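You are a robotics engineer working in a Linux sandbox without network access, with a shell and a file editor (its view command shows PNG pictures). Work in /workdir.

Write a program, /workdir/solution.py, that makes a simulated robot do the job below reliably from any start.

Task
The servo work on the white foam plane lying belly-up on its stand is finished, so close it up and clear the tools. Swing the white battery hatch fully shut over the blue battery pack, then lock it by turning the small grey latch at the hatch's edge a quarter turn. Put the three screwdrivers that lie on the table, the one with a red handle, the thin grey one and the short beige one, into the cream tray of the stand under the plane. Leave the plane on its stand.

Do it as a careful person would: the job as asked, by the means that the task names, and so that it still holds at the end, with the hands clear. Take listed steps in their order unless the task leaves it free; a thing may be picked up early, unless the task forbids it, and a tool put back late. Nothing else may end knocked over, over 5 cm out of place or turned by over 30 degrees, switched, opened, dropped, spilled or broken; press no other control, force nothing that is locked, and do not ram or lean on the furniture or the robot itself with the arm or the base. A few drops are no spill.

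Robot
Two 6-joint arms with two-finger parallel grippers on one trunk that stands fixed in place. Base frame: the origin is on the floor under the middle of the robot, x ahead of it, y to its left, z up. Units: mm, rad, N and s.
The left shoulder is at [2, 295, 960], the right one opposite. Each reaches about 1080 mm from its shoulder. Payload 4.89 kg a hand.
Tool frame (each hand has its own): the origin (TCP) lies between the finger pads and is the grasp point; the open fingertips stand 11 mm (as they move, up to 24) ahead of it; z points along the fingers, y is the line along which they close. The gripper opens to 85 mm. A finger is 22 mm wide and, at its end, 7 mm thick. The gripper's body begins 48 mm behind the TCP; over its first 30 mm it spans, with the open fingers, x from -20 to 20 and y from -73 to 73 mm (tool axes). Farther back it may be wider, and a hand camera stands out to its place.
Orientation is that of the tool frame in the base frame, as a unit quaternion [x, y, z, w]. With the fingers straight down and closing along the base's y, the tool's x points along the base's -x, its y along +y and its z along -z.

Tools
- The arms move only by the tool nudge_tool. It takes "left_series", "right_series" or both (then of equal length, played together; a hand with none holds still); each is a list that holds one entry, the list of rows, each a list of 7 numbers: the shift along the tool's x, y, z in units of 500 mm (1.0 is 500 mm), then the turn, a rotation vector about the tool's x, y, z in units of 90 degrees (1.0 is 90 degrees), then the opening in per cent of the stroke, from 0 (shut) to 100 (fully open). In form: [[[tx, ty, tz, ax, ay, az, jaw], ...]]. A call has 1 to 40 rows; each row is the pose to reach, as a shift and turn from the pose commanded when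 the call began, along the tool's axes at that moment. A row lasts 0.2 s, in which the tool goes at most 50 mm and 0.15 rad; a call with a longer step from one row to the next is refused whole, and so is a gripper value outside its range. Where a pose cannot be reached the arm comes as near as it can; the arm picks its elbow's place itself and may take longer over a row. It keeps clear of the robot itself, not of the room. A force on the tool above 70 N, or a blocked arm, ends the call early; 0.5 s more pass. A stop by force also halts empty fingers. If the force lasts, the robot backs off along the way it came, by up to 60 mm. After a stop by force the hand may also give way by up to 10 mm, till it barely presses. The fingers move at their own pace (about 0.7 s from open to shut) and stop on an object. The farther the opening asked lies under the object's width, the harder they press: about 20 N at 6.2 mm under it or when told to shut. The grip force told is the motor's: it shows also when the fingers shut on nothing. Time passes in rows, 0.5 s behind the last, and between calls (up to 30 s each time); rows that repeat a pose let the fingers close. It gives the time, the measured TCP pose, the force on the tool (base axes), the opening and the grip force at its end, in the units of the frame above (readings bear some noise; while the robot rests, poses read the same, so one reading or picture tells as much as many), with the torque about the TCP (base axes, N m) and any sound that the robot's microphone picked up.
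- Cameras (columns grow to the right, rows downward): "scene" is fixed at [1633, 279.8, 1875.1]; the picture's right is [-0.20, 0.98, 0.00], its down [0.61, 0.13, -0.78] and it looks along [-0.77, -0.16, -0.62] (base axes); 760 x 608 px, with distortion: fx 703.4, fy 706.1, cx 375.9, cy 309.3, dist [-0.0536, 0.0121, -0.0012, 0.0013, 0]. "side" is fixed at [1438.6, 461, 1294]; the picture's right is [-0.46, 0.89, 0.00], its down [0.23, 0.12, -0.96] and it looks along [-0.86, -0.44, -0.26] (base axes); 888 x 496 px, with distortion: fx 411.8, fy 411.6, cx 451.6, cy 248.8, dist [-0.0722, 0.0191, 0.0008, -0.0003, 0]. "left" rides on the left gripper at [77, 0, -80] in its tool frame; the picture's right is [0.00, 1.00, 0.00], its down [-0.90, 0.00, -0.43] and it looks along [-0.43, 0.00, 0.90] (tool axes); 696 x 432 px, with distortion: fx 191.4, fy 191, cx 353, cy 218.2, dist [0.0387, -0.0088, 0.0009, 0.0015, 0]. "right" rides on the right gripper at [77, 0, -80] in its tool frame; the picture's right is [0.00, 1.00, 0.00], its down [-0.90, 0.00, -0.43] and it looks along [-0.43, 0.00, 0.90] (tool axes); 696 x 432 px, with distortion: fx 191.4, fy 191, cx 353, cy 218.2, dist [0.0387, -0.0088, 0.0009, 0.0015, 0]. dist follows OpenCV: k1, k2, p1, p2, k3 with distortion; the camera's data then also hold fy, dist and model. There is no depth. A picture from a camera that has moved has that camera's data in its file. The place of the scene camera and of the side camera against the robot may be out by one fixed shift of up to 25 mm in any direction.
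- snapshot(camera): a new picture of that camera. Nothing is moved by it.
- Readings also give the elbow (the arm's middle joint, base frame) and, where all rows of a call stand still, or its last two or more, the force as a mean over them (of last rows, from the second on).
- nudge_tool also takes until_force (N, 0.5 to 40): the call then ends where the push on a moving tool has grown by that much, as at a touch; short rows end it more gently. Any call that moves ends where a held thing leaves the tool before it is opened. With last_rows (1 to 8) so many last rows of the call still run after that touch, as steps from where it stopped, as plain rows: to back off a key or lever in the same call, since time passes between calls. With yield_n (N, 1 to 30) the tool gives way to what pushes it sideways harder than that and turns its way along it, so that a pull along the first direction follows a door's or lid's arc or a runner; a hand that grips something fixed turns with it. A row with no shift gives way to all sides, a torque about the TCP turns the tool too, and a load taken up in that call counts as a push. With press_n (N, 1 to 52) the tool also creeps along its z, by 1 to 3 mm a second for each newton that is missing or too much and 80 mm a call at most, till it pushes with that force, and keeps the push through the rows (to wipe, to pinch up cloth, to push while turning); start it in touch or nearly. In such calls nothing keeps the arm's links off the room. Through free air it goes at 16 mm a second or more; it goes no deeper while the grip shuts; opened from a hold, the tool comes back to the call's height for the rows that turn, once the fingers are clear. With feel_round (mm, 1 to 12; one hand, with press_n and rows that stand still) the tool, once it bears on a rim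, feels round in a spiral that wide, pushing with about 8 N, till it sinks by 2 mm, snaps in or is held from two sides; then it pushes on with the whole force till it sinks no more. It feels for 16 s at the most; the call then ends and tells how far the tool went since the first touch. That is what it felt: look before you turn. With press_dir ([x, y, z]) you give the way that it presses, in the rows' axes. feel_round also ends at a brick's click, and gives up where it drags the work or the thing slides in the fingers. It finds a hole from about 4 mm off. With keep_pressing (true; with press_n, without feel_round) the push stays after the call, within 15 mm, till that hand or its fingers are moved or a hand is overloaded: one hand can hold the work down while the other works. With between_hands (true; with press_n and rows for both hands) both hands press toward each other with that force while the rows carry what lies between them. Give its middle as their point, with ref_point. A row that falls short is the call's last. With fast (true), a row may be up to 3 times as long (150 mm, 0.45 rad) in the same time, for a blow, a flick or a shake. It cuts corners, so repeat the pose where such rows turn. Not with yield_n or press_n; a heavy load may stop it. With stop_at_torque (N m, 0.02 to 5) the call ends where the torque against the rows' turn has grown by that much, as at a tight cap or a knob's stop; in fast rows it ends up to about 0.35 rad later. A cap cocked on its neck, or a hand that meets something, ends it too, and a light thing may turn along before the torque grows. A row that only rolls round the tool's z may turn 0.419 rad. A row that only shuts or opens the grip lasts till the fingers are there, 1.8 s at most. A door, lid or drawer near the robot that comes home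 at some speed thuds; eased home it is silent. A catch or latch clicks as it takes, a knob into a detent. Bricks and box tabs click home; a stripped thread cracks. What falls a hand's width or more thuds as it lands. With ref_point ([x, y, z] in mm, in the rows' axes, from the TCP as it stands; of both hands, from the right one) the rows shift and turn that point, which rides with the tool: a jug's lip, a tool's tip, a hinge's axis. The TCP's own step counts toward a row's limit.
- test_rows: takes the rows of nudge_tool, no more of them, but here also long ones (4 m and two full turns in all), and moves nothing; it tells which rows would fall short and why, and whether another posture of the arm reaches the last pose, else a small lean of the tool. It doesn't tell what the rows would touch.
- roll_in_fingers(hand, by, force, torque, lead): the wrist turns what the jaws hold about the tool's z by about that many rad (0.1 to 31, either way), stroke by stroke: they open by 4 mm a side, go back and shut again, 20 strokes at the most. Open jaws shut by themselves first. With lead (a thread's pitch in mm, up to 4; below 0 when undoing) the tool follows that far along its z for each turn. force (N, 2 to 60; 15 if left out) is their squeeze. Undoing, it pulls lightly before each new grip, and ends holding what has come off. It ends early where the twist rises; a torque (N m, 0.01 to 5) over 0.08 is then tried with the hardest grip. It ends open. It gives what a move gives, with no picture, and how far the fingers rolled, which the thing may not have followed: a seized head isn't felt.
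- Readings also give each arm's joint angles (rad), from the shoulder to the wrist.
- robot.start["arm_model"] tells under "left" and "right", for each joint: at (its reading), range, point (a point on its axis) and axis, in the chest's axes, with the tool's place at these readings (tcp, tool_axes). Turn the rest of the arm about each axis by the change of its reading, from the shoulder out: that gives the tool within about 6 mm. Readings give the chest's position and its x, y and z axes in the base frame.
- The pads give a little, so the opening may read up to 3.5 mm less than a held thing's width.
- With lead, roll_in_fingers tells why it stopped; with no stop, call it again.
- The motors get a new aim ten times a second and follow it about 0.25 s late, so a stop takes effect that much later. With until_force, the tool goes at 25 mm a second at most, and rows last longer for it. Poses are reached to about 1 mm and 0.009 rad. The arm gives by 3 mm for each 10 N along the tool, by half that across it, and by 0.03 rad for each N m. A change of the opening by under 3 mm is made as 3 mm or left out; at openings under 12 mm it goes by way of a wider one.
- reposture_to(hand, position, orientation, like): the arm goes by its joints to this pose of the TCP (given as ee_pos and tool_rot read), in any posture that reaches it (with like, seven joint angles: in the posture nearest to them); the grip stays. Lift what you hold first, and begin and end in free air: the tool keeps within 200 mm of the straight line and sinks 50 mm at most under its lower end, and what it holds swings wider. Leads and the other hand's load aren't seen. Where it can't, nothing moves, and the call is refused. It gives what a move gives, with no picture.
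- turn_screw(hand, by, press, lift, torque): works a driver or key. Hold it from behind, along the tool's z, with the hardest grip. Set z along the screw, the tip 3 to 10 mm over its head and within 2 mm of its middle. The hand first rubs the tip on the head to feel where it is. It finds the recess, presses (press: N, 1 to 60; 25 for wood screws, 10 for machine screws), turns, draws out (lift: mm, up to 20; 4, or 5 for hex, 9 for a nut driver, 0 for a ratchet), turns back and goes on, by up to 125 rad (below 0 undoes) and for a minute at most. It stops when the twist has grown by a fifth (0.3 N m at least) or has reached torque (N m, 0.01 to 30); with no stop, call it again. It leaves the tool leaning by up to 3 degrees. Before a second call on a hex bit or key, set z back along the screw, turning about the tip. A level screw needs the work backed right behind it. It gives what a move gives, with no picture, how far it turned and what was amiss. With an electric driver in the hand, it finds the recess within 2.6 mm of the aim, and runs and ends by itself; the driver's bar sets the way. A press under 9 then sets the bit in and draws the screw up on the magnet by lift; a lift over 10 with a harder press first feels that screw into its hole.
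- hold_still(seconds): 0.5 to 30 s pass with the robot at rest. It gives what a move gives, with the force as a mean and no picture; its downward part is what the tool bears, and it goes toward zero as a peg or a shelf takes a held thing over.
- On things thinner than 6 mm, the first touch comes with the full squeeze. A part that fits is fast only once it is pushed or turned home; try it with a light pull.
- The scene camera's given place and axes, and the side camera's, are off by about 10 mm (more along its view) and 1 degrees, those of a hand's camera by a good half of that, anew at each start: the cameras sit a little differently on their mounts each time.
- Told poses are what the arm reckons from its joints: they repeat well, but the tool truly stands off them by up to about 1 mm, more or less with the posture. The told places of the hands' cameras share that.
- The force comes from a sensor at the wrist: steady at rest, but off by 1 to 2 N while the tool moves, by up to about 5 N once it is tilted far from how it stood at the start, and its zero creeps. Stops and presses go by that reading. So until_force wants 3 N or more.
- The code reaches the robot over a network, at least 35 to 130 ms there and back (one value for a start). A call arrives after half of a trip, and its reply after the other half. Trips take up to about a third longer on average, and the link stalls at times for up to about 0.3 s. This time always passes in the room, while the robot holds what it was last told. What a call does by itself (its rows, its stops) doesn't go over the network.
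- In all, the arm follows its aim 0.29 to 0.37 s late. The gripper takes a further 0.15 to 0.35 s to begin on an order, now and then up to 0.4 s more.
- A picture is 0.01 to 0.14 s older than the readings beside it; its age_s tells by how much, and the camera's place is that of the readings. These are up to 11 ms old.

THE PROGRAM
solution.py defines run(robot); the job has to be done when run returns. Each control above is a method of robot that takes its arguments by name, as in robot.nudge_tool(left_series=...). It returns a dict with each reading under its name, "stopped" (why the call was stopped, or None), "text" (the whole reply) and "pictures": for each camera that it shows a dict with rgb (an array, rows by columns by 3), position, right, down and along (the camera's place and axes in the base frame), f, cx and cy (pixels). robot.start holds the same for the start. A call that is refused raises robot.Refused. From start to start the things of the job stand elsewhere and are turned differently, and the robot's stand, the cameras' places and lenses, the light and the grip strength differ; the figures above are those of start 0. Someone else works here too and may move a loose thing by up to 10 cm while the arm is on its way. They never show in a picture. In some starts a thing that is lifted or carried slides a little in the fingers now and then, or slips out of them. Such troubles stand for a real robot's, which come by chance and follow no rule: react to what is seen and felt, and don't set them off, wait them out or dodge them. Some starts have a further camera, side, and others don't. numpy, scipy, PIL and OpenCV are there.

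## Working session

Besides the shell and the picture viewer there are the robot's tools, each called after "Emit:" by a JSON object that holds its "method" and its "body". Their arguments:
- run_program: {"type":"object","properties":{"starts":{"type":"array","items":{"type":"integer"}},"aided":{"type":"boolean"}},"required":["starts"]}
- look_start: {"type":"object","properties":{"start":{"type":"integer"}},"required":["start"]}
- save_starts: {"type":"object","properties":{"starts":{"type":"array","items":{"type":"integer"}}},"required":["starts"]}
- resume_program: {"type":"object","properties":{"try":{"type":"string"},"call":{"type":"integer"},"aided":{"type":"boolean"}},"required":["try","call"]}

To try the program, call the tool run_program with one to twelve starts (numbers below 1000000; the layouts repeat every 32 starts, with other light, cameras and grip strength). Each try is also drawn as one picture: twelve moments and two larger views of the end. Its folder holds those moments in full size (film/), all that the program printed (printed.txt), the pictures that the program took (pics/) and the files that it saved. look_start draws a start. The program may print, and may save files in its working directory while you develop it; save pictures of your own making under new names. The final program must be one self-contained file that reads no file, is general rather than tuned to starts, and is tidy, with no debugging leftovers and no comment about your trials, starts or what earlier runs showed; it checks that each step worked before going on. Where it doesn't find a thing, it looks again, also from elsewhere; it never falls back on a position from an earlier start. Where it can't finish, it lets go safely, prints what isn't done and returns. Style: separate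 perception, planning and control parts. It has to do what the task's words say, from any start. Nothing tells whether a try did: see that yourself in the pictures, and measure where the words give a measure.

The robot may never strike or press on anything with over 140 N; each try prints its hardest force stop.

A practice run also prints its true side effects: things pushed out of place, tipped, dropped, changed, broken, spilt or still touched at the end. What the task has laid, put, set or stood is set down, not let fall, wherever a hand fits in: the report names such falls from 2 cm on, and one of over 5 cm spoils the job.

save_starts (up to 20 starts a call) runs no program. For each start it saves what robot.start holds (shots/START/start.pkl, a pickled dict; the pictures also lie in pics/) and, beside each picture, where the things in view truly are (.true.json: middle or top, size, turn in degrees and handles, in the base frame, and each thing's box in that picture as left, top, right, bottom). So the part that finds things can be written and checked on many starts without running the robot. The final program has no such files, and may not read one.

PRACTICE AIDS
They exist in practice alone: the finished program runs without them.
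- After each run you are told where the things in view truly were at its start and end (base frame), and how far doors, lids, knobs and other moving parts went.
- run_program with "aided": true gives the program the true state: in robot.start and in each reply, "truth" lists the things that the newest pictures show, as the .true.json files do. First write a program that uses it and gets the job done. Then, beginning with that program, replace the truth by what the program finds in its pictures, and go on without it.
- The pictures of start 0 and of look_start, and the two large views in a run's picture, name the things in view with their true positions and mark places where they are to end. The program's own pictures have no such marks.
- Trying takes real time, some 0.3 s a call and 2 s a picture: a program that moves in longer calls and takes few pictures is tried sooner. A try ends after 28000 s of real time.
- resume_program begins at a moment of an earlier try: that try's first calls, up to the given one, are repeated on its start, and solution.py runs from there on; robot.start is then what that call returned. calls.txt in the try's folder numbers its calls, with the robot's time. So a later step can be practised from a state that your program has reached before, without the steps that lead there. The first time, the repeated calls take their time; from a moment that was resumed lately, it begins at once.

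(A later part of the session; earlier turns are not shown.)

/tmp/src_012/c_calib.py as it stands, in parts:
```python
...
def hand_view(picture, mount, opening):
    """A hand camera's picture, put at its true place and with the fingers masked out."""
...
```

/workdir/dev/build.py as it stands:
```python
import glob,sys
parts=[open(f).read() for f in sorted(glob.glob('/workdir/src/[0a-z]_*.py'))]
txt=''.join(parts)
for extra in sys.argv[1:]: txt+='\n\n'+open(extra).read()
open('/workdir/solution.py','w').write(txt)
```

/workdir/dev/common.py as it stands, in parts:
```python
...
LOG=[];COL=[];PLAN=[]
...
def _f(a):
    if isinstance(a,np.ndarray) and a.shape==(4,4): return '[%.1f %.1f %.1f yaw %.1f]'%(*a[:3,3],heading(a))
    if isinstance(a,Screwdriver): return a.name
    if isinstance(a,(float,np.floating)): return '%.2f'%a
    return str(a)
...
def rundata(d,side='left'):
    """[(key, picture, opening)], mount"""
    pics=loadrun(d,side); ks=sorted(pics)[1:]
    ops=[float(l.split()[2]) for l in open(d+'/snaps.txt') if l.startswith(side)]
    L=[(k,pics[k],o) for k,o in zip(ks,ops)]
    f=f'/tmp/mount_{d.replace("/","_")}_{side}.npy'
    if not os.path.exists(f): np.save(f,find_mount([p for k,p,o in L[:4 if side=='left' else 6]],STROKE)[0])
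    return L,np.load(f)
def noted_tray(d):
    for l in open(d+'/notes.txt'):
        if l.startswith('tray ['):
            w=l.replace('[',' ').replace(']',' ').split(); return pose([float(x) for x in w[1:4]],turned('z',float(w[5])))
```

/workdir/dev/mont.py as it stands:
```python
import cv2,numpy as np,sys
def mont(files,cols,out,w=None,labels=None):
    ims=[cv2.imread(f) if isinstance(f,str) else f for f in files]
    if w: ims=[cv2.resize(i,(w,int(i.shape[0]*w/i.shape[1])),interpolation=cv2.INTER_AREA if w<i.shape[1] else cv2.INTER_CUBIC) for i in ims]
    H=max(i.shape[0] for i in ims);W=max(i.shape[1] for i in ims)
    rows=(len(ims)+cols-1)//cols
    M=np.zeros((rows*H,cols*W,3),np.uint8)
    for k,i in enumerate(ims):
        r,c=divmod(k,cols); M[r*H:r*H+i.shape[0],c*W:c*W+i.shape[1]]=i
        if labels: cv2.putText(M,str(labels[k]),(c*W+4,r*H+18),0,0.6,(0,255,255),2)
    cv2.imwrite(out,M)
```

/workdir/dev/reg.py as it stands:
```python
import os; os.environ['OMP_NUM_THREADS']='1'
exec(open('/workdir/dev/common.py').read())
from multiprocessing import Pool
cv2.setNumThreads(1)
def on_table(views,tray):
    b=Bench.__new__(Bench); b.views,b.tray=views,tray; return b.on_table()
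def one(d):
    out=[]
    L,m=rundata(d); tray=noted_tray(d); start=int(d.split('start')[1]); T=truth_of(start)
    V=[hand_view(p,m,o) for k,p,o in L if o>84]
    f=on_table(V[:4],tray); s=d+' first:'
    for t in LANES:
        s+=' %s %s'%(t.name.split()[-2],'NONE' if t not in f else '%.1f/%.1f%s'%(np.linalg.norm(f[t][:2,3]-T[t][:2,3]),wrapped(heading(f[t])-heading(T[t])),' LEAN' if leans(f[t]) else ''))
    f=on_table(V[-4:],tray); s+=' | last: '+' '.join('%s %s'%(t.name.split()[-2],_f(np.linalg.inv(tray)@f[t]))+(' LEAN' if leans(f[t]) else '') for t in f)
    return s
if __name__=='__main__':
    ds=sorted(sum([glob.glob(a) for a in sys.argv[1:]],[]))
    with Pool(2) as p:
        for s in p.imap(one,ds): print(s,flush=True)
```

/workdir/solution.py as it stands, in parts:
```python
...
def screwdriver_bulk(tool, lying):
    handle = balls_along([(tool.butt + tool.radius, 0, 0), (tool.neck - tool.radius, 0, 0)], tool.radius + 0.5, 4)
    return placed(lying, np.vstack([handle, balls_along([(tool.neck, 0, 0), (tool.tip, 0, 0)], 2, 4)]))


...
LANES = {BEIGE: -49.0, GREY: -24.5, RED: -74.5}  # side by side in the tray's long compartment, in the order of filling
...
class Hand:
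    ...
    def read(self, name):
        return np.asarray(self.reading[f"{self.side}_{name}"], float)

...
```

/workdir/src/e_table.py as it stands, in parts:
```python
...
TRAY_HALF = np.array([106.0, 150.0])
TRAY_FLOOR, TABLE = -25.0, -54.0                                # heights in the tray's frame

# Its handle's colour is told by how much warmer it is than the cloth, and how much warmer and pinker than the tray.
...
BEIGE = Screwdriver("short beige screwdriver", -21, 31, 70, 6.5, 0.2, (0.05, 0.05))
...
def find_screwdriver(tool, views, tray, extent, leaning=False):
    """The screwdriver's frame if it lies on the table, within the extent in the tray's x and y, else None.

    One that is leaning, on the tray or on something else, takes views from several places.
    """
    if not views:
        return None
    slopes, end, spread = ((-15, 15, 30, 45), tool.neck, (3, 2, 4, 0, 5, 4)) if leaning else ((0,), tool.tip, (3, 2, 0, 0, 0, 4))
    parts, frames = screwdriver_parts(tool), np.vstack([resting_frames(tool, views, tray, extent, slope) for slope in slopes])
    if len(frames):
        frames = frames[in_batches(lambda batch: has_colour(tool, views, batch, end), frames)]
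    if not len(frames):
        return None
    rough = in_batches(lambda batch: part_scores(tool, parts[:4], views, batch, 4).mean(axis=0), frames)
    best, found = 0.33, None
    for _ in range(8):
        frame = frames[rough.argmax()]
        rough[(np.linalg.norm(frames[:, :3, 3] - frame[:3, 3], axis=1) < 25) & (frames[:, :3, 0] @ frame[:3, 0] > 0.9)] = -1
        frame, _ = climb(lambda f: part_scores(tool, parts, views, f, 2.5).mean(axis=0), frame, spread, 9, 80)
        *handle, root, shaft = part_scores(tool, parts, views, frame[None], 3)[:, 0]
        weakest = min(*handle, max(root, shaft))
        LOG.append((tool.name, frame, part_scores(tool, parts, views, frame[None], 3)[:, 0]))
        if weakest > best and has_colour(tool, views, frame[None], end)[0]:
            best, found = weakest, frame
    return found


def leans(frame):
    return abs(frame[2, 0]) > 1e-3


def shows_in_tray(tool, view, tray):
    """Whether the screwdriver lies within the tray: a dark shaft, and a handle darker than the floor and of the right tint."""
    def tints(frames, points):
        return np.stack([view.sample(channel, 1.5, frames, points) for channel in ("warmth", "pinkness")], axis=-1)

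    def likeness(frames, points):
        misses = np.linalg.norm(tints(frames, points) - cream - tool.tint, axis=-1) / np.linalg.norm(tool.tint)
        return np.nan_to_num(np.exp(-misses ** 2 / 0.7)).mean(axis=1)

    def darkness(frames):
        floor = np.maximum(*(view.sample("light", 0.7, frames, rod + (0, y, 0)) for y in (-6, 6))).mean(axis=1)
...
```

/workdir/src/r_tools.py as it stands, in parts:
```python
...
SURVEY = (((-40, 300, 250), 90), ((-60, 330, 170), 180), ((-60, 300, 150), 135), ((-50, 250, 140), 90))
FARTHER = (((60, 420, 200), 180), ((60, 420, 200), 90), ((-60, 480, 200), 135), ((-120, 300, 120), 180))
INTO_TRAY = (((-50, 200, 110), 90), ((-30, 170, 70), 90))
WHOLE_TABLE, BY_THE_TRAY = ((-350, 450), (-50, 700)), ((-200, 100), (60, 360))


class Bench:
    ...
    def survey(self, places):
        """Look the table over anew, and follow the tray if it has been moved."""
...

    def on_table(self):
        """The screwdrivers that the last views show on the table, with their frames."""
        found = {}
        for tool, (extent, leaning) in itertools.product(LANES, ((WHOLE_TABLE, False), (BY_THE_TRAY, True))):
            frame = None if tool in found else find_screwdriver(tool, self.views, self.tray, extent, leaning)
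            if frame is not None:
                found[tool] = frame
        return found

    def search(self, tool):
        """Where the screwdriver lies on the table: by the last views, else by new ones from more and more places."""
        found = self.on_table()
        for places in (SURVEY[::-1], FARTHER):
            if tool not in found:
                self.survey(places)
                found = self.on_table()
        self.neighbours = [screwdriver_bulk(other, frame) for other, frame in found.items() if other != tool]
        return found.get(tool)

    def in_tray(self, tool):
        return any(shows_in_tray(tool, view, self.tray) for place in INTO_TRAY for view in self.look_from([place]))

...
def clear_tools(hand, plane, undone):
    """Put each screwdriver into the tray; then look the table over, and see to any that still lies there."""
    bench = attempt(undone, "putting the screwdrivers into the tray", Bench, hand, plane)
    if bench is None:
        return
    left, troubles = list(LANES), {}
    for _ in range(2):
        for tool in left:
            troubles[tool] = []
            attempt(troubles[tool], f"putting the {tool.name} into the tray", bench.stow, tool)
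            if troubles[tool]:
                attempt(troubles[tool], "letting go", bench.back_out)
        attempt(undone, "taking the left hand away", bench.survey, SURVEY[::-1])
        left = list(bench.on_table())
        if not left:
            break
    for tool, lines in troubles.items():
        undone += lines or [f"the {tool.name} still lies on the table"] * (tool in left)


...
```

View /workdir/out/o.png

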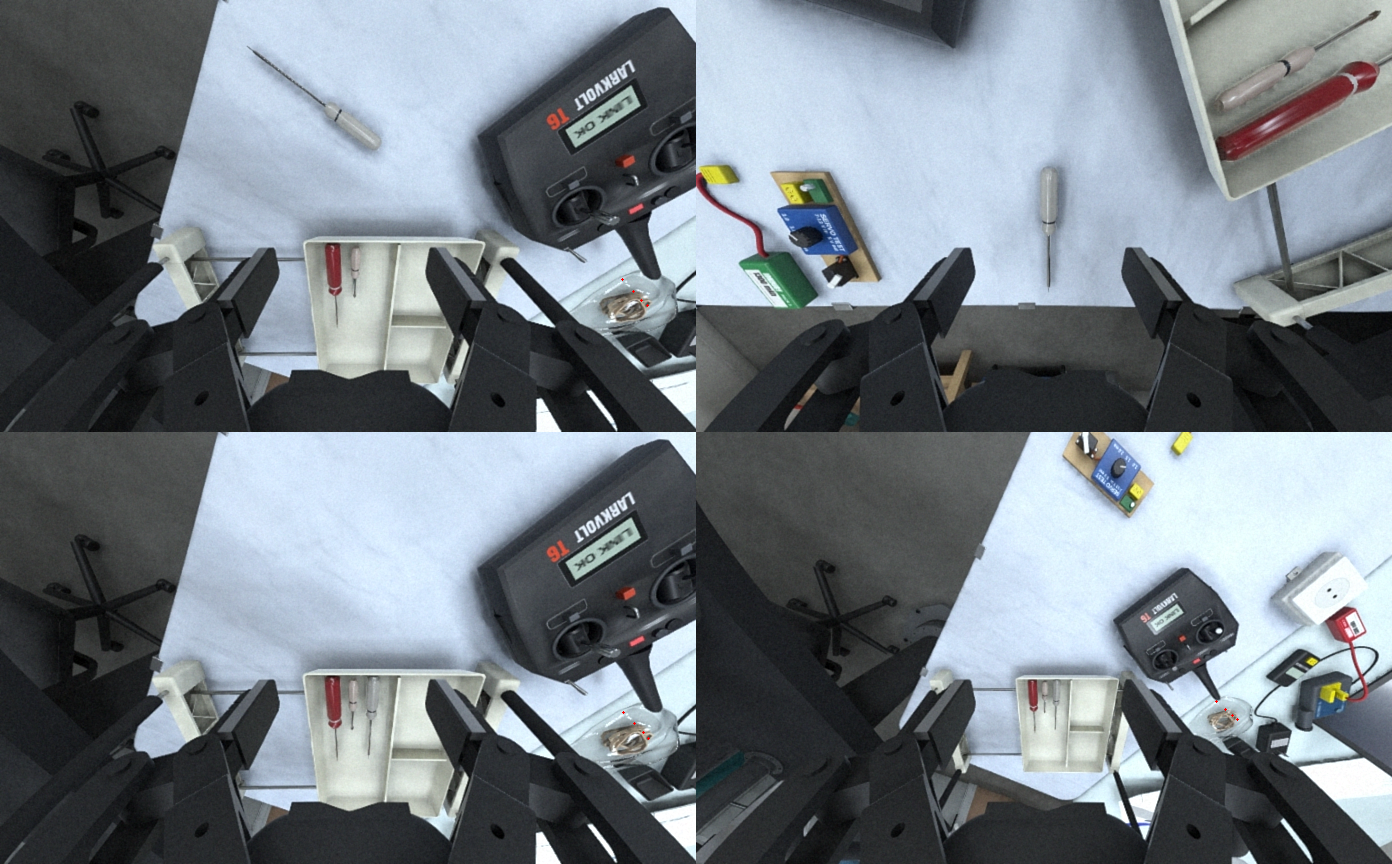

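```bash
cd /workdir; python3 - <<'EOF'
p='src/e_table.py'; s=open(p).read()
old='weakest = min(*handle, max(root, shaft))'
assert old in s; s=s.replace(old,'weakest = min(*handle, 0.7 * max(root, shaft))')
old='''def leans(frame):
    return abs(frame[2, 0]) > 1e-3
'''
new='''def leans(frame):
    return abs(frame[2, 0]) > 1e-3


def find_screwdrivers(tools, views, tray):
    """Those of the screwdrivers that the views show on the table or leaning by the tray, with their frames."""
    found = {}
    for (extent, leaning), tool in itertools.product(((WHOLE_TABLE, False), (BY_THE_TRAY, True)), tools):
        frame = None if tool in found else find_screwdriver(tool, views, tray, extent, leaning)
        if frame is None or leaning and any(np.linalg.norm(frame[:2, 3] - seen[:2, 3]) < 25 for seen in found.values()):
            continue
        found[tool] = frame
    return found
'''
assert old in s; s=s.replace(old,new)
old='''TRAY_FLOOR, TABLE = -25.0, -54.0                                # heights in the tray's frame
'''
new=old+'''WHOLE_TABLE = ((-350, 300), (-50, 700))                         # extents in the tray's x and y
BY_THE_TRAY = ((-200, 100), (60, 360))
'''
assert old in s; s=s.replace(old,new)
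open(p,'w').write(s)
p='src/r_tools.py'; s=open(p).read()
s=s.replace('''WHOLE_TABLE, BY_THE_TRAY = ((-350, 450), (-50, 700)), ((-200, 100), (60, 360))
''','')
a=s.index('    def on_table(self):'); b=s.index('    def in_tray(')
s=s[:a]+'''    def search(self, tool):
        """Where the screwdriver lies on the table: by the last views, else by new ones from more and more places."""
        tools = sorted(LANES, key=lambda other: other != tool)
        found = find_screwdrivers(tools, self.views, self.tray)
        for places in (SURVEY[::-1], FARTHER):
            if tool not in found:
                self.survey(places)
                found = find_screwdrivers(tools, self.views, self.tray)
        self.neighbours = [screwdriver_bulk(other, frame) for other, frame in found.items() if other != tool]
        return found.get(tool)

'''+s[b:]
s=s.replace('left = list(bench.on_table())','left = list(find_screwdrivers(LANES, bench.views, bench.tray))')
open(p,'w').write(s)
p='dev/reg.py'; s=open(p).read()
a=s.index('def on_table'); b=s.index('def one')
s=s[:a]+'def on_table(views,tray): return find_screwdrivers(LANES,views,tray)\n'+s[b:]
open(p,'w').write(s)
EOF
grep -n "on_table" src/*.py dev/sim*.py; python3 dev/reg.py 'runs/015_*' 'runs/012_start35'; python3 dev/build.py dev/note.py; python3 -c "import ast;ast.parse(open('solution.py').read())"
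```

```text
runs/012_start35 first: beige 0.9/0.5 grey 2.0/0.4 red 0.5/0.5 | last: grey [-48.6 267.3 -40.1 yaw 146.3] LEAN
runs/015_start1 first: beige 0.4/-0.2 grey 1.1/-0.1 red 0.9/-0.4 | last: 
runs/015_start3 first: beige 1.1/0.8 grey 1.8/0.3 red 0.9/0.6 | last: 
runs/015_start5 first: beige 1.0/-0.1 grey 1.5/-0.0 red 0.5/0.2 | last: beige [-12.3 166.2 -40.7 yaw -42.5] LEAN
runs/015_start7 first: beige 1.2/0.2 grey 1.3/0.0 red 0.6/0.2 | last: 
```

```bash
cd /workdir; cat > dev/t.py <<'EOF'
exec(open('/workdir/dev/common.py').read())
d='runs/015_start5'
L,m=rundata(d); tray=noted_tray(d)
A=[hand_view(p,m,o) for k,p,o in L if o>84]
for V in (A[-4:],A[5:9],A[9:13]):
  for ext,lean in ((WHOLE_TABLE,False),(BY_THE_TRAY,True)):
    LOG.clear(); f=find_screwdriver(BEIGE,V,tray,ext,lean)
    print(lean, None if f is None else _f(np.linalg.inv(tray)@f))
    for l in LOG:
        F=np.linalg.inv(tray)@l[1]
        if np.linalg.norm(F[:2,3]-(-35,180))<50: print('   ',_f(F),'slope %.0f'%np.degrees(np.arcsin(F[2,0])),l[2])
EOF
python3 dev/t.py
```

```text
False None
    [-10.6 161.9 -48.0 yaw -40.3] slope 0 [0.78 0.78 0.69 0.47 0.46 0.42]
    [-2.5 155.2 -48.0 yaw 139.2] slope 0 [0.76 0.79 0.55 0.61 0.06 0.06]
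True [-12.3 166.2 -40.7 yaw -42.5]
    [-12.2 164.2 -44.1 yaw -41.2] slope -6 [0.77 0.79 0.68 0.31 0.59 0.57]
    [-11.1 164.8 -41.6 yaw -21.1] slope 41 [0.73 0.76 0.68 0.27 0.15 0.16]
    [-3.6 157.6 -44.5 yaw 140.6] slope -0 [0.78 0.78 0.56 0.65 0.04 0.04]
    [-12.3 166.2 -40.7 yaw -42.5] slope -7 [0.78 0.79 0.65 0.33 0.62 0.59]
    [-11.0 166.2 -34.3 yaw 115.8] slope 40 [0.69 0.65 0.16 0.12 0.3  0.29]
    [-11.1 161.3 -50.2 yaw 131.1] slope 31 [0.8  0.78 0.06 0.35 0.19 0.19]
    [-5.9 163.1 -36.1 yaw 142.7] slope 1 [0.78 0.75 0.55 0.62 0.04 0.04]
False [-39.1 177.1 -48.0 yaw -35.6]
    [-31.9 172.4 -48.0 yaw 145.1] slope 0 [ 0.78  0.78  0.56  0.7  -0.   -0.  ]
    [-39.1 177.1 -48.0 yaw -35.6] slope 0 [0.78 0.78 0.74 0.54 0.69 0.69]
True [-39.6 178.6 -44.7 yaw -35.3]
    [-39.4 177.8 -46.7 yaw -34.1] slope 4 [0.77 0.78 0.75 0.57 0.68 0.68]
    [-32.6 174.1 -45.0 yaw 146.4] slope -3 [ 0.78  0.77  0.58  0.71 -0.01 -0.01]
    [-40.8 179.6 -45.2 yaw -17.6] slope 37 [0.72 0.74 0.67 0.52 0.36 0.35]
    [-39.6 178.6 -44.7 yaw -35.3] slope 1 [0.77 0.78 0.74 0.56 0.68 0.69]
    [-32.8 174.6 -43.7 yaw 145.5] slope -1 [ 0.78  0.77  0.58  0.71 -0.01 -0.01]
    [-39.6 176.4 -49.2 yaw 128.4] slope 27 [0.74 0.73 0.14 0.52 0.06 0.06]
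False [-38.6 176.8 -48.0 yaw -35.1]
    [-31.2 172.2 -48.0 yaw 146.4] slope 0 [0.72 0.75 0.59 0.68 0.06 0.06]
    [-38.6 176.8 -48.0 yaw -35.1] slope 0 [0.75 0.73 0.72 0.6  0.53 0.54]
True [-38.4 176.1 -48.4 yaw -32.5]
    [-38.4 176.1 -48.4 yaw -32.5] slope 4 [0.72 0.71 0.72 0.6  0.64 0.64]
    [-31.6 173.6 -46.2 yaw 146.9] slope 0 [0.75 0.75 0.59 0.7  0.07 0.06]
    [-31.6 179.3 -39.4 yaw 162.6] slope -22 [0.66 0.66 0.61 0.69 0.02 0.02]
    [-21.8 168.9 -44.5 yaw 111.6] slope 33 [0.5  0.66 0.37 0.03 0.56 0.54]
    [-37.0 189.5 -30.5 yaw -39.2] slope -8 [0.47 0.33 0.44 0.56 0.57 0.57]
    [-38.7 184.1 -39.1 yaw -4.6] slope 27 [0.44 0.44 0.72 0.51 0.17 0.19]
```

```bash
cd /workdir; sed -i 's/0.7 \* max(root, shaft)/0.8 * max(root, shaft)/' src/e_table.py; python3 dev/build.py dev/note.py; grep -n "max(root" solution.py
```

```text
471:        weakest = min(*handle, 0.8 * max(root, shaft))
```

Emit:
{"method": "run_program", "body": {"starts": [49,50,51,52,53,54,56,57,59,61,62,63]}}

```text
start 49: the program ran to its end; ended at 241 s after 116 calls; force stops 0; side effects: none; picture: runs/016_start49/film.png
truly, at the start (base frame, mm): battery hatch middle [721.0, -140.0, 1166.0], turned to 80.0 degrees (shut 0.0, open 165.0); hatch latch middle [650.0, -86.0, 1131.0], turned to 90.0 degrees (shut 0.0, open 90.0); flat screwdriver middle [846.0, 309.0, 770.0], turned -19.0 degrees; parts tray middle [741.0, -72.0, 797.0], turned 168.0 degrees; fine screwdriver middle [716.0, 232.0, 768.0], turned 135.0 degrees; pocket screwdriver middle [640.0, 166.0, 766.0], turned 135.0 degrees; left main wheel middle [603.0, -210.0, 1194.0], turned to -0.2 degrees (shut 0.0, open 360.0); elevator link adjuster middle [246.0, -55.0, 1092.0], turned to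 360.0 degrees (shut 0.0, open 1080.0); right main wheel middle [646.0, 38.0, 1200.0], turned to -0.2 degrees (shut 0.0, open 360.0); elevator middle [209.0, -11.0, 1068.0], turned to 3.0 degrees (shut 0.0, open 30.0); rudder link adjuster middle [255.0, 10.0, 1033.0], turned to -360.0 degrees (shut 0.0, open 1080.0); foam trainer plane middle [589.0, -76.0, 1037.0], turned 170.0 degrees; rudder middle [181.0, -3.0, 976.0], turned to -3.0 degrees (shut 0.0, open 35.0)
truly, at the end (base frame, mm): battery hatch middle [727.0, -101.0, 1121.0], turned to -0.0 degrees (shut 0.0, open 165.0); hatch latch middle [653.0, -90.0, 1131.0], turned to 0.4 degrees (shut 0.0, open 90.0); flat screwdriver middle [681.0, 0.0, 798.0], turned -102.0 degrees; parts tray middle [741.0, -71.0, 797.0], turned 169.0 degrees; fine screwdriver middle [728.0, -7.0, 797.0], turned -101.0 degrees; pocket screwdriver middle [710.0, 21.0, 795.0], turned -102.0 degrees; left main wheel middle [603.0, -211.0, 1193.0], turned to -0.1 degrees (shut 0.0, open 360.0); right main wheel middle [646.0, 37.0, 1200.0], turned to -0.1 degrees (shut 0.0, open 360.0); elevator trim slider middle [942.0, 111.0, 815.0], slid to 0.0 (shut -9.0, open 9.0); foam trainer plane middle [589.0, -76.0, 1037.0], turned 170.0 degrees; elevator stick middle [960.0, 80.0, 831.0], turned to -0.0 degrees (shut 0.0, open 25.0); servo tester knob middle [890.0, 390.0, 785.0], turned to -120.0 degrees (shut -120.0, open 120.0); servo horn middle [849.0, 424.0, 788.0], turned to -45.0 degrees (shut 0.0, open 60.0); transmitter power switch middle [984.0, 124.0, 814.0], slid to 11.0 (shut 0.0, open 11.0); servo tester middle [884.0, 396.0, 773.0], turned 135.0 degrees; aileron gimbal middle [960.0, 80.0, 802.0], turned to 0.0 degrees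 (shut 0.0, open 25.0)
truly, parts that move: battery hatch turns from 0 (shut) to 165 (open) degrees: 80 at the start, -0 to 80 on the way, -0 at the end; hatch latch turns from 0 (shut) to 90 (open) degrees: 90 at the start, 0.4 to 90 on the way, 0.4 at the end; left main wheel turns from 0 (shut) to 360 (open) degrees: -0.2 at the start, -0.2 to -0.1 on the way, -0.1 at the end; elevator link adjuster turns from 0 (shut) to 1080 (open) degrees: 360 at the start, 360 to 360 on the way, 360 at the end; right main wheel turns from 0 (shut) to 360 (open) degrees: -0.2 at the start, -0.2 to -0.1 on the way, -0.1 at the end; elevator turns from 0 (shut) to 30 (open) degrees: 3 at the start, 3 to 3.4 on the way, 3.4 at the end; rudder link adjuster turns from 0 (shut) to 1080 (open) degrees: -360 at the start, -360 to -360 on the way, -360 at the end; rudder turns from 0 (shut) to 35 (open) degrees: -3 at the start, -3 to -3 on the way, -3 at the end
The hatch is shut and locked, and the three screwdrivers lie in the tray.

start 50: the program ran to its end; ended at 250 s after 117 calls; force stops 0; side effects: none; picture: runs/016_start50/film.png
truly, at the start (base frame, mm): battery hatch middle [721.0, -140.0, 1166.0], turned to 80.0 degrees (shut 0.0, open 165.0); hatch latch middle [650.0, -86.0, 1131.0], turned to 90.0 degrees (shut 0.0, open 90.0); flat screwdriver middle [766.0, 304.0, 770.0], turned 125.0 degrees; parts tray middle [741.0, -72.0, 797.0], turned 168.0 degrees; fine screwdriver middle [716.0, 232.0, 768.0], turned 135.0 degrees; pocket screwdriver middle [640.0, 166.0, 766.0], turned 135.0 degrees; elevator link adjuster middle [246.0, -55.0, 1092.0], turned to 360.0 degrees (shut 0.0, open 1080.0); elevator middle [209.0, -11.0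, 1068.0], turned to 3.0 degrees (shut 0.0, open 30.0); right main wheel middle [646.0, 38.0, 1200.0], turned to -0.2 degrees (shut 0.0, open 360.0); rudder middle [181.0, -3.0, 976.0], turned to -3.0 degrees (shut 0.0, open 35.0)
truly, at the end (base frame, mm): battery hatch middle [726.0, -100.0, 1121.0], turned to -0.0 degrees (shut 0.0, open 165.0); hatch latch middle [652.0, -89.0, 1131.0], turned to 0.4 degrees (shut 0.0, open 90.0); flat screwdriver middle [679.0, -1.0, 798.0], turned -101.0 degrees; parts tray middle [740.0, -71.0, 797.0], turned 169.0 degrees; fine screwdriver middle [731.0, -8.0, 797.0], turned -101.0 degrees; pocket screwdriver middle [711.0, 16.0, 795.0], turned -106.0 degrees; left main wheel middle [602.0, -210.0, 1194.0], turned to -0.1 degrees (shut 0.0, open 360.0); right main wheel middle [646.0, 38.0, 1200.0], turned to -0.1 degrees (shut 0.0, open 360.0); elevator trim slider middle [942.0, 111.0, 815.0], slid to 0.0 (shut -9.0, open 9.0); foam trainer plane middle [588.0, -76.0, 1037.0], turned 170.0 degrees; elevator stick middle [960.0, 80.0, 831.0], turned to -0.0 degrees (shut 0.0, open 25.0); servo tester knob middle [890.0, 390.0, 785.0], turned to -120.0 degrees (shut -120.0, open 120.0); servo horn middle [849.0, 424.0, 788.0], turned to -45.0 degrees (shut 0.0, open 60.0); transmitter power switch middle [984.0, 124.0, 814.0], slid to 11.0 (shut 0.0, open 11.0); servo tester middle [884.0, 396.0, 773.0], turned 135.0 degrees; aileron gimbal middle [960.0, 80.0, 802.0], turned to 0.0 degrees (shut 0.0, open 25.0)
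truly, parts that move: battery hatch turns from 0 (shut) to 165 (open) degrees: 80 at the start, -0 to 80 on the way, -0 at the end; hatch latch turns from 0 (shut) to 90 (open) degrees: 90 at the start, 0.4 to 90 on the way, 0.4 at the end; elevator link adjuster turns from 0 (shut) to 1080 (open) degrees: 360 at the start, 360 to 360 on the way, 360 at the end; elevator turns from 0 (shut) to 30 (open) degrees: 3 at the start, 3 to 3.4 on the way, 3.4 at the end; right main wheel turns from 0 (shut) to 360 (open) degrees: -0.2 at the start, -0.2 to -0.1 on the way, -0.1 at the end; rudder turns from 0 (shut) to 35 (open) degrees: -3 at the start, -3 to -3 on the way, -3 at the end; left main wheel turns from 0 (shut) to 360 (open) degrees: -0.2 at the start, -0.2 to -0.1 on the way, -0.1 at the end; nose wheel turns from 0 (shut) to 360 (open) degrees: -0.2 at the start, -0.2 to -0.1 on the way, -0.1 at the end
The hatch is shut and locked, and the three screwdrivers lie in the tray.

start 51: the program ran to its end; ended at 254 s after 118 calls; force stops 0; side effects: none; picture: runs/016_start51/film.png
truly, at the start (base frame, mm): battery hatch middle [721.0, -140.0, 1166.0], turned to 80.0 degrees (shut 0.0, open 165.0); hatch latch middle [650.0, -86.0, 1131.0], turned to 90.0 degrees (shut 0.0, open 90.0); flat screwdriver middle [751.0, 318.0, 770.0], turned -49.0 degrees; parts tray middle [741.0, -72.0, 797.0], turned 168.0 degrees; fine screwdriver middle [716.0, 232.0, 768.0], turned 135.0 degrees; pocket screwdriver middle [640.0, 166.0, 766.0], turned 135.0 degrees; left main wheel middle [603.0, -210.0, 1194.0], turned to -0.2 degrees (shut 0.0, open 360.0); elevator link adjuster middle [246.0, -55.0, 1092.0], turned to 360.0 degrees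 (shut 0.0, open 1080.0); elevator middle [209.0, -11.0, 1068.0], turned to 3.0 degrees (shut 0.0, open 30.0); rudder link adjuster middle [255.0, 10.0, 1033.0], turned to -360.0 degrees (shut 0.0, open 1080.0); right main wheel middle [646.0, 38.0, 1200.0], turned to -0.2 degrees (shut 0.0, open 360.0); rudder middle [181.0, -3.0, 976.0], turned to -3.0 degrees (shut 0.0, open 35.0); foam trainer plane middle [589.0, -76.0, 1037.0], turned 170.0 degrees; battery strap middle [692.0, -115.0, 1086.0], its own corners [[696.0, -130.0, 1064.0], [680.0, -127.0, 1065.0], [688.0, -88.0, 1090.0], [704.0, -91.0, 1089.0]], 79% lying open
truly, at the end (base frame, mm): battery hatch middle [726.0, -101.0, 1121.0], turned to -0.0 degrees (shut 0.0, open 165.0); hatch latch middle [652.0, -90.0, 1131.0], turned to 0.3 degrees (shut 0.0, open 90.0); flat screwdriver middle [682.0, -2.0, 798.0], turned -102.0 degrees; parts tray middle [741.0, -71.0, 797.0], turned 168.0 degrees; fine screwdriver middle [732.0, -8.0, 797.0], turned -101.0 degrees; pocket screwdriver middle [711.0, 19.0, 795.0], turned -103.0 degrees; left main wheel middle [603.0, -211.0, 1193.0], turned to -0.1 degrees (shut 0.0, open 360.0); right main wheel middle [646.0, 37.0, 1200.0], turned to -0.0 degrees (shut 0.0, open 360.0); elevator trim slider middle [942.0, 111.0, 815.0], slid to 0.0 (shut -9.0, open 9.0); foam trainer plane middle [589.0, -76.0, 1037.0], turned 170.0 degrees; elevator stick middle [960.0, 80.0, 831.0], turned to -0.0 degrees (shut 0.0, open 25.0); servo tester knob middle [890.0, 390.0, 785.0], turned to -120.0 degrees (shut -120.0, open 120.0); servo horn middle [849.0, 424.0, 788.0], turned to -45.0 degrees (shut 0.0, open 60.0); transmitter power switch middle [984.0, 124.0, 814.0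], slid to 11.0 (shut 0.0, open 11.0); battery lead middle [768.0, -120.0, 1089.0]; servo tester middle [884.0, 396.0, 773.0], turned 135.0 degrees
truly, parts that move: battery hatch turns from 0 (shut) to 165 (open) degrees: 80 at the start, -0 to 80 on the way, -0 at the end; hatch latch turns from 0 (shut) to 90 (open) degrees: 90 at the start, 0.2 to 90 on the way, 0.3 at the end; left main wheel turns from 0 (shut) to 360 (open) degrees: -0.2 at the start, -0.2 to -0.1 on the way, -0.1 at the end; elevator link adjuster turns from 0 (shut) to 1080 (open) degrees: 360 at the start, 360 to 360 on the way, 360 at the end; elevator turns from 0 (shut) to 30 (open) degrees: 3 at the start, 3 to 3.4 on the way, 3.4 at the end; rudder link adjuster turns from 0 (shut) to 1080 (open) degrees: -360 at the start, -360 to -360 on the way, -360 at the end; right main wheel turns from 0 (shut) to 360 (open) degrees: -0.2 at the start, -0.2 to -0 on the way, -0 at the end; rudder turns from 0 (shut) to 35 (open) degrees: -3 at the start, -3 to -3 on the way, -3 at the end
The hatch is shut and locked, and the three screwdrivers lie in the tray.

start 52: the program ran to its end; ended at 249 s after 116 calls; force stops 0; side effects: none; picture: runs/016_start52/film.png
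truly, at the start (base frame, mm): battery hatch middle [721.0, -140.0, 1166.0], turned to 80.0 degrees (shut 0.0, open 165.0); hatch latch middle [650.0, -86.0, 1131.0], turned to 90.0 degrees (shut 0.0, open 90.0); flat screwdriver middle [762.0, 330.0, 770.0], turned 125.0 degrees; parts tray middle [741.0, -72.0, 797.0], turned 168.0 degrees; fine screwdriver middle [716.0, 232.0, 768.0], turned 135.0 degrees; pocket screwdriver middle [640.0, 166.0, 766.0], turned 135.0 degrees; elevator link adjuster middle [246.0, -55.0, 1092.0], turned to 360.0 degrees (shut 0.0, open 1080.0); right main wheel middle [646.0, 38.0, 1200.0], turned to -0.2 degrees (shut 0.0, open 360.0); elevator middle [209.0, -11.0, 1068.0], turned to 3.0 degrees (shut 0.0, open 30.0); rudder link adjuster middle [255.0, 10.0, 1033.0], turned to -360.0 degrees (shut 0.0, open 1080.0); rudder middle [181.0, -3.0, 976.0], turned to -3.0 degrees (shut 0.0, open 35.0)
truly, at the end (base frame, mm): battery hatch middle [726.0, -100.0, 1121.0], turned to -0.0 degrees (shut 0.0, open 165.0); hatch latch middle [652.0, -90.0, 1131.0], turned to 0.0 degrees (shut 0.0, open 90.0); flat screwdriver middle [679.0, -1.0, 798.0], turned -101.0 degrees; parts tray middle [740.0, -71.0, 797.0], turned 169.0 degrees; fine screwdriver middle [729.0, -8.0, 797.0], turned -100.0 degrees; pocket screwdriver middle [711.0, 17.0, 795.0], turned -103.0 degrees; left main wheel middle [603.0, -211.0, 1193.0], turned to -0.1 degrees (shut 0.0, open 360.0); right main wheel middle [646.0, 38.0, 1200.0], turned to -0.1 degrees (shut 0.0, open 360.0); elevator trim slider middle [942.0, 111.0, 815.0], slid to 0.0 (shut -9.0, open 9.0); foam trainer plane middle [589.0, -76.0, 1037.0], turned 170.0 degrees; elevator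 stick middle [960.0, 80.0, 831.0], turned to -0.0 degrees (shut 0.0, open 25.0); servo tester knob middle [890.0, 390.0, 785.0], turned to -120.0 degrees (shut -120.0, open 120.0); servo horn middle [849.0, 424.0, 788.0], turned to -45.0 degrees (shut 0.0, open 60.0); transmitter power switch middle [984.0, 124.0, 814.0], slid to 11.0 (shut 0.0, open 11.0); servo tester middle [884.0, 396.0, 773.0], turned 135.0 degrees; aileron gimbal middle [960.0, 80.0, 802.0], turned to 0.0 degrees (shut 0.0, open 25.0)
truly, parts that move: battery hatch turns from 0 (shut) to 165 (open) degrees: 80 at the start, -0 to 80 on the way, -0 at the end; hatch latch turns from 0 (shut) to 90 (open) degrees: 90 at the start, -0 to 90 on the way, 0 at the end; elevator link adjuster turns from 0 (shut) to 1080 (open) degrees: 360 at the start, 360 to 360 on the way, 360 at the end; right main wheel turns from 0 (shut) to 360 (open) degrees: -0.2 at the start, -0.2 to -0.1 on the way, -0.1 at the end; elevator turns from 0 (shut) to 30 (open) degrees: 3 at the start, 3 to 3.4 on the way, 3.4 at the end; rudder link adjuster turns from 0 (shut) to 1080 (open) degrees: -360 at the start, -360 to -360 on the way, -360 at the end; rudder turns from 0 (shut) to 35 (open) degrees: -3 at the start, -3 to -3 on the way, -3 at the end; left main wheel turns from 0 (shut) to 360 (open) degrees: -0.2 at the start, -0.2 to -0.1 on the way, -0.1 at the end
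The hatch is shut and locked, and the three screwdrivers lie in the tray.

start 53: the program ran to its end; ended at 235 s after 118 calls; force stops 0; side effects: none; picture: runs/016_start53/film.png
truly, at the start (base frame, mm): battery hatch middle [721.0, -140.0, 1166.0], turned to 80.0 degrees (shut 0.0, open 165.0); hatch latch middle [650.0, -86.0, 1131.0], turned to 90.0 degrees (shut 0.0, open 90.0); flat screwdriver middle [737.0, 335.0, 770.0], turned -34.0 degrees; parts tray middle [741.0, -72.0, 797.0], turned 168.0 degrees; fine screwdriver middle [716.0, 232.0, 768.0], turned 135.0 degrees; pocket screwdriver middle [640.0, 166.0, 766.0], turned 135.0 degrees; right main wheel middle [646.0, 38.0, 1200.0], turned to -0.2 degrees (shut 0.0, open 360.0); elevator link adjuster middle [246.0, -55.0, 1092.0], turned to 360.0 degrees (shut 0.0, open 1080.0); elevator middle [209.0, -11.0, 1068.0], turned to 3.0 degrees (shut 0.0, open 30.0)
truly, at the end (base frame, mm): battery hatch middle [726.0, -101.0, 1121.0], turned to -0.0 degrees (shut 0.0, open 165.0); hatch latch middle [652.0, -90.0, 1131.0], turned to 0.3 degrees (shut 0.0, open 90.0); flat screwdriver middle [680.0, -2.0, 798.0], turned -101.0 degrees; parts tray middle [740.0, -70.0, 797.0], turned 168.0 degrees; fine screwdriver middle [730.0, -7.0, 797.0], turned -101.0 degrees; pocket screwdriver middle [716.0, 28.0, 795.0], turned -96.0 degrees; left main wheel middle [603.0, -211.0, 1193.0], turned to -0.1 degrees (shut 0.0, open 360.0); right main wheel middle [646.0, 37.0, 1200.0], turned to -0.1 degrees (shut 0.0, open 360.0); elevator trim slider middle [942.0, 111.0, 815.0], slid to 0.0 (shut -9.0, open 9.0); foam trainer plane middle [589.0, -76.0, 1037.0],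 turned 170.0 degrees; elevator stick middle [960.0, 80.0, 831.0], turned to -0.0 degrees (shut 0.0, open 25.0); servo tester knob middle [890.0, 390.0, 785.0], turned to -120.0 degrees (shut -120.0, open 120.0); servo horn middle [849.0, 424.0, 788.0], turned to -45.0 degrees (shut 0.0, open 60.0); transmitter power switch middle [984.0, 124.0, 814.0], slid to 11.0 (shut 0.0, open 11.0); servo tester middle [884.0, 396.0, 773.0], turned 135.0 degrees; aileron gimbal middle [960.0, 80.0, 802.0], turned to 0.0 degrees (shut 0.0, open 25.0)
truly, parts that move: battery hatch turns from 0 (shut) to 165 (open) degrees: 80 at the start, -0 to 80 on the way, -0 at the end; hatch latch turns from 0 (shut) to 90 (open) degrees: 90 at the start, 0.3 to 90 on the way, 0.3 at the end; right main wheel turns from 0 (shut) to 360 (open) degrees: -0.2 at the start, -0.2 to -0.1 on the way, -0.1 at the end; elevator link adjuster turns from 0 (shut) to 1080 (open) degrees: 360 at the start, 360 to 360 on the way, 360 at the end; elevator turns from 0 (shut) to 30 (open) degrees: 3 at the start, 3 to 3.4 on the way, 3.4 at the end; left main wheel turns from 0 (shut) to 360 (open) degrees: -0.2 at the start, -0.2 to -0.1 on the way, -0.1 at the end; nose wheel turns from 0 (shut) to 360 (open) degrees: -0.2 at the start, -0.2 to -0.1 on the way, -0.1 at the end; steering clamp screw turns from 0 (shut) to 360 (open) degrees: -0 at the start, -0 to -0 on the way, 0 at the end
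The hatch is shut and locked, and the three screwdrivers lie in the tray.

start 54: the program ran to its end; ended at 244 s after 116 calls; force stops 0; side effects: none; picture: runs/016_start54/film.png
truly, at the start (base frame, mm): battery hatch middle [686.0, -105.0, 1166.0], turned to 80.0 degrees (shut 0.0, open 165.0); hatch latch middle [615.0, -51.0, 1131.0], turned to 90.0 degrees (shut 0.0, open 90.0); flat screwdriver middle [728.0, 383.0, 770.0], turned -114.0 degrees; parts tray middle [705.0, -36.0, 797.0], turned 168.0 degrees; fine screwdriver middle [681.0, 267.0, 768.0], turned 135.0 degrees; pocket screwdriver middle [605.0, 202.0, 766.0], turned 135.0 degrees; right main wheel middle [611.0, 73.0, 1200.0], turned to -0.2 degrees (shut 0.0, open 360.0); elevator link adjuster middle [211.0, -20.0, 1092.0], turned to 360.0 degrees (shut 0.0, open 1080.0); elevator middle [173.0, 25.0, 1068.0], turned to 3.0 degrees (shut 0.0, open 30.0); rudder middle [146.0, 33.0, 976.0], turned to -3.0 degrees (shut 0.0, open 35.0)
truly, at the end (base frame, mm): battery hatch middle [691.0, -65.0, 1121.0], turned to -0.0 degrees (shut 0.0, open 165.0); hatch latch middle [617.0, -54.0, 1131.0], turned to 0.4 degrees (shut 0.0, open 90.0); flat screwdriver middle [652.0, 34.0, 798.0], turned -101.0 degrees; parts tray middle [705.0, -35.0, 797.0], turned 168.0 degrees; fine screwdriver middle [694.0, 28.0, 797.0], turned -101.0 degrees; pocket screwdriver middle [678.0, 63.0, 795.0], turned -98.0 degrees; left main wheel middle [567.0, -175.0, 1193.0], turned to -0.1 degrees (shut 0.0, open 360.0); right main wheel middle [611.0, 73.0, 1200.0], turned to -0.0 degrees (shut 0.0, open 360.0); elevator trim slider middle [907.0, 146.0, 815.0], slid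 to 0.0 (shut -9.0, open 9.0); foam trainer plane middle [554.0, -41.0, 1037.0], turned 170.0 degrees; elevator stick middle [925.0, 115.0, 831.0], turned to -0.0 degrees (shut 0.0, open 25.0); servo tester knob middle [855.0, 425.0, 785.0], turned to -120.0 degrees (shut -120.0, open 120.0); servo horn middle [813.0, 459.0, 788.0], turned to -45.0 degrees (shut 0.0, open 60.0); transmitter power switch middle [949.0, 160.0, 814.0], slid to 11.0 (shut 0.0, open 11.0); servo tester middle [849.0, 431.0, 773.0], turned 135.0 degrees; aileron gimbal middle [925.0, 115.0, 802.0], turned to 0.0 degrees (shut 0.0, open 25.0)
truly, parts that move: battery hatch turns from 0 (shut) to 165 (open) degrees: 80 at the start, -0 to 80 on the way, -0 at the end; hatch latch turns from 0 (shut) to 90 (open) degrees: 90 at the start, 0.4 to 90 on the way, 0.4 at the end; right main wheel turns from 0 (shut) to 360 (open) degrees: -0.2 at the start, -0.2 to -0 on the way, -0 at the end; elevator link adjuster turns from 0 (shut) to 1080 (open) degrees: 360 at the start, 360 to 360 on the way, 360 at the end; elevator turns from 0 (shut) to 30 (open) degrees: 3 at the start, 3 to 3.4 on the way, 3.4 at the end; rudder turns from 0 (shut) to 35 (open) degrees: -3 at the start, -3 to -3 on the way, -3 at the end; left main wheel turns from 0 (shut) to 360 (open) degrees: -0.2 at the start, -0.2 to -0.1 on the way, -0.1 at the end; nose wheel turns from 0 (shut) to 360 (open) degrees: -0.2 at the start, -0.2 to -0.1 on the way, -0.1 at the end
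The hatch is shut and locked, and the three screwdrivers lie in the tray.

start 56: the program ran to its end; ended at 249 s after 117 calls; force stops 0; side effects: none; picture: runs/016_start56/film.png
truly, at the start (base frame, mm): battery hatch middle [721.0, -140.0, 1166.0], turned to 80.0 degrees (shut 0.0, open 165.0); hatch latch middle [650.0, -86.0, 1131.0], turned to 90.0 degrees (shut 0.0, open 90.0); flat screwdriver middle [842.0, 321.0, 770.0], turned -49.0 degrees; parts tray middle [741.0, -72.0, 797.0], turned 168.0 degrees; fine screwdriver middle [716.0, 232.0, 768.0], turned 135.0 degrees; pocket screwdriver middle [640.0, 166.0, 766.0], turned 135.0 degrees; right main wheel middle [646.0, 38.0, 1200.0], turned to -0.2 degrees (shut 0.0, open 360.0); elevator link adjuster middle [246.0, -55.0, 1092.0], turned to 360.0 degrees (shut 0.0, open 1080.0); elevator middle [209.0, -11.0, 1068.0], turned to 3.0 degrees (shut 0.0, open 30.0); rudder link adjuster middle [255.0, 10.0, 1033.0], turned to -360.0 degrees (shut 0.0, open 1080.0)
truly, at the end (base frame, mm): battery hatch middle [726.0, -100.0, 1121.0], turned to -0.0 degrees (shut 0.0, open 165.0); hatch latch middle [652.0, -90.0, 1131.0], turned to 0.4 degrees (shut 0.0, open 90.0); flat screwdriver middle [681.0, -1.0, 798.0], turned -101.0 degrees; parts tray middle [741.0, -71.0, 797.0], turned 168.0 degrees; fine screwdriver middle [731.0, -8.0, 797.0], turned -101.0 degrees; pocket screwdriver middle [711.0, 15.0, 795.0], turned -103.0 degrees; left main wheel middle [602.0, -211.0, 1193.0], turned to -0.1 degrees (shut 0.0, open 360.0); right main wheel middle [646.0, 38.0, 1200.0], turned to -0.0 degrees (shut 0.0, open 360.0); elevator trim slider middle [942.0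, 111.0, 815.0], slid to 0.0 (shut -9.0, open 9.0); foam trainer plane middle [589.0, -76.0, 1037.0], turned 170.0 degrees; elevator stick middle [960.0, 80.0, 831.0], turned to -0.0 degrees (shut 0.0, open 25.0); servo tester knob middle [890.0, 390.0, 785.0], turned to -120.0 degrees (shut -120.0, open 120.0); servo horn middle [849.0, 424.0, 788.0], turned to -45.0 degrees (shut 0.0, open 60.0); transmitter power switch middle [984.0, 124.0, 814.0], slid to 11.0 (shut 0.0, open 11.0); servo tester middle [884.0, 396.0, 773.0], turned 135.0 degrees; aileron gimbal middle [960.0, 80.0, 802.0], turned to 0.0 degrees (shut 0.0, open 25.0)
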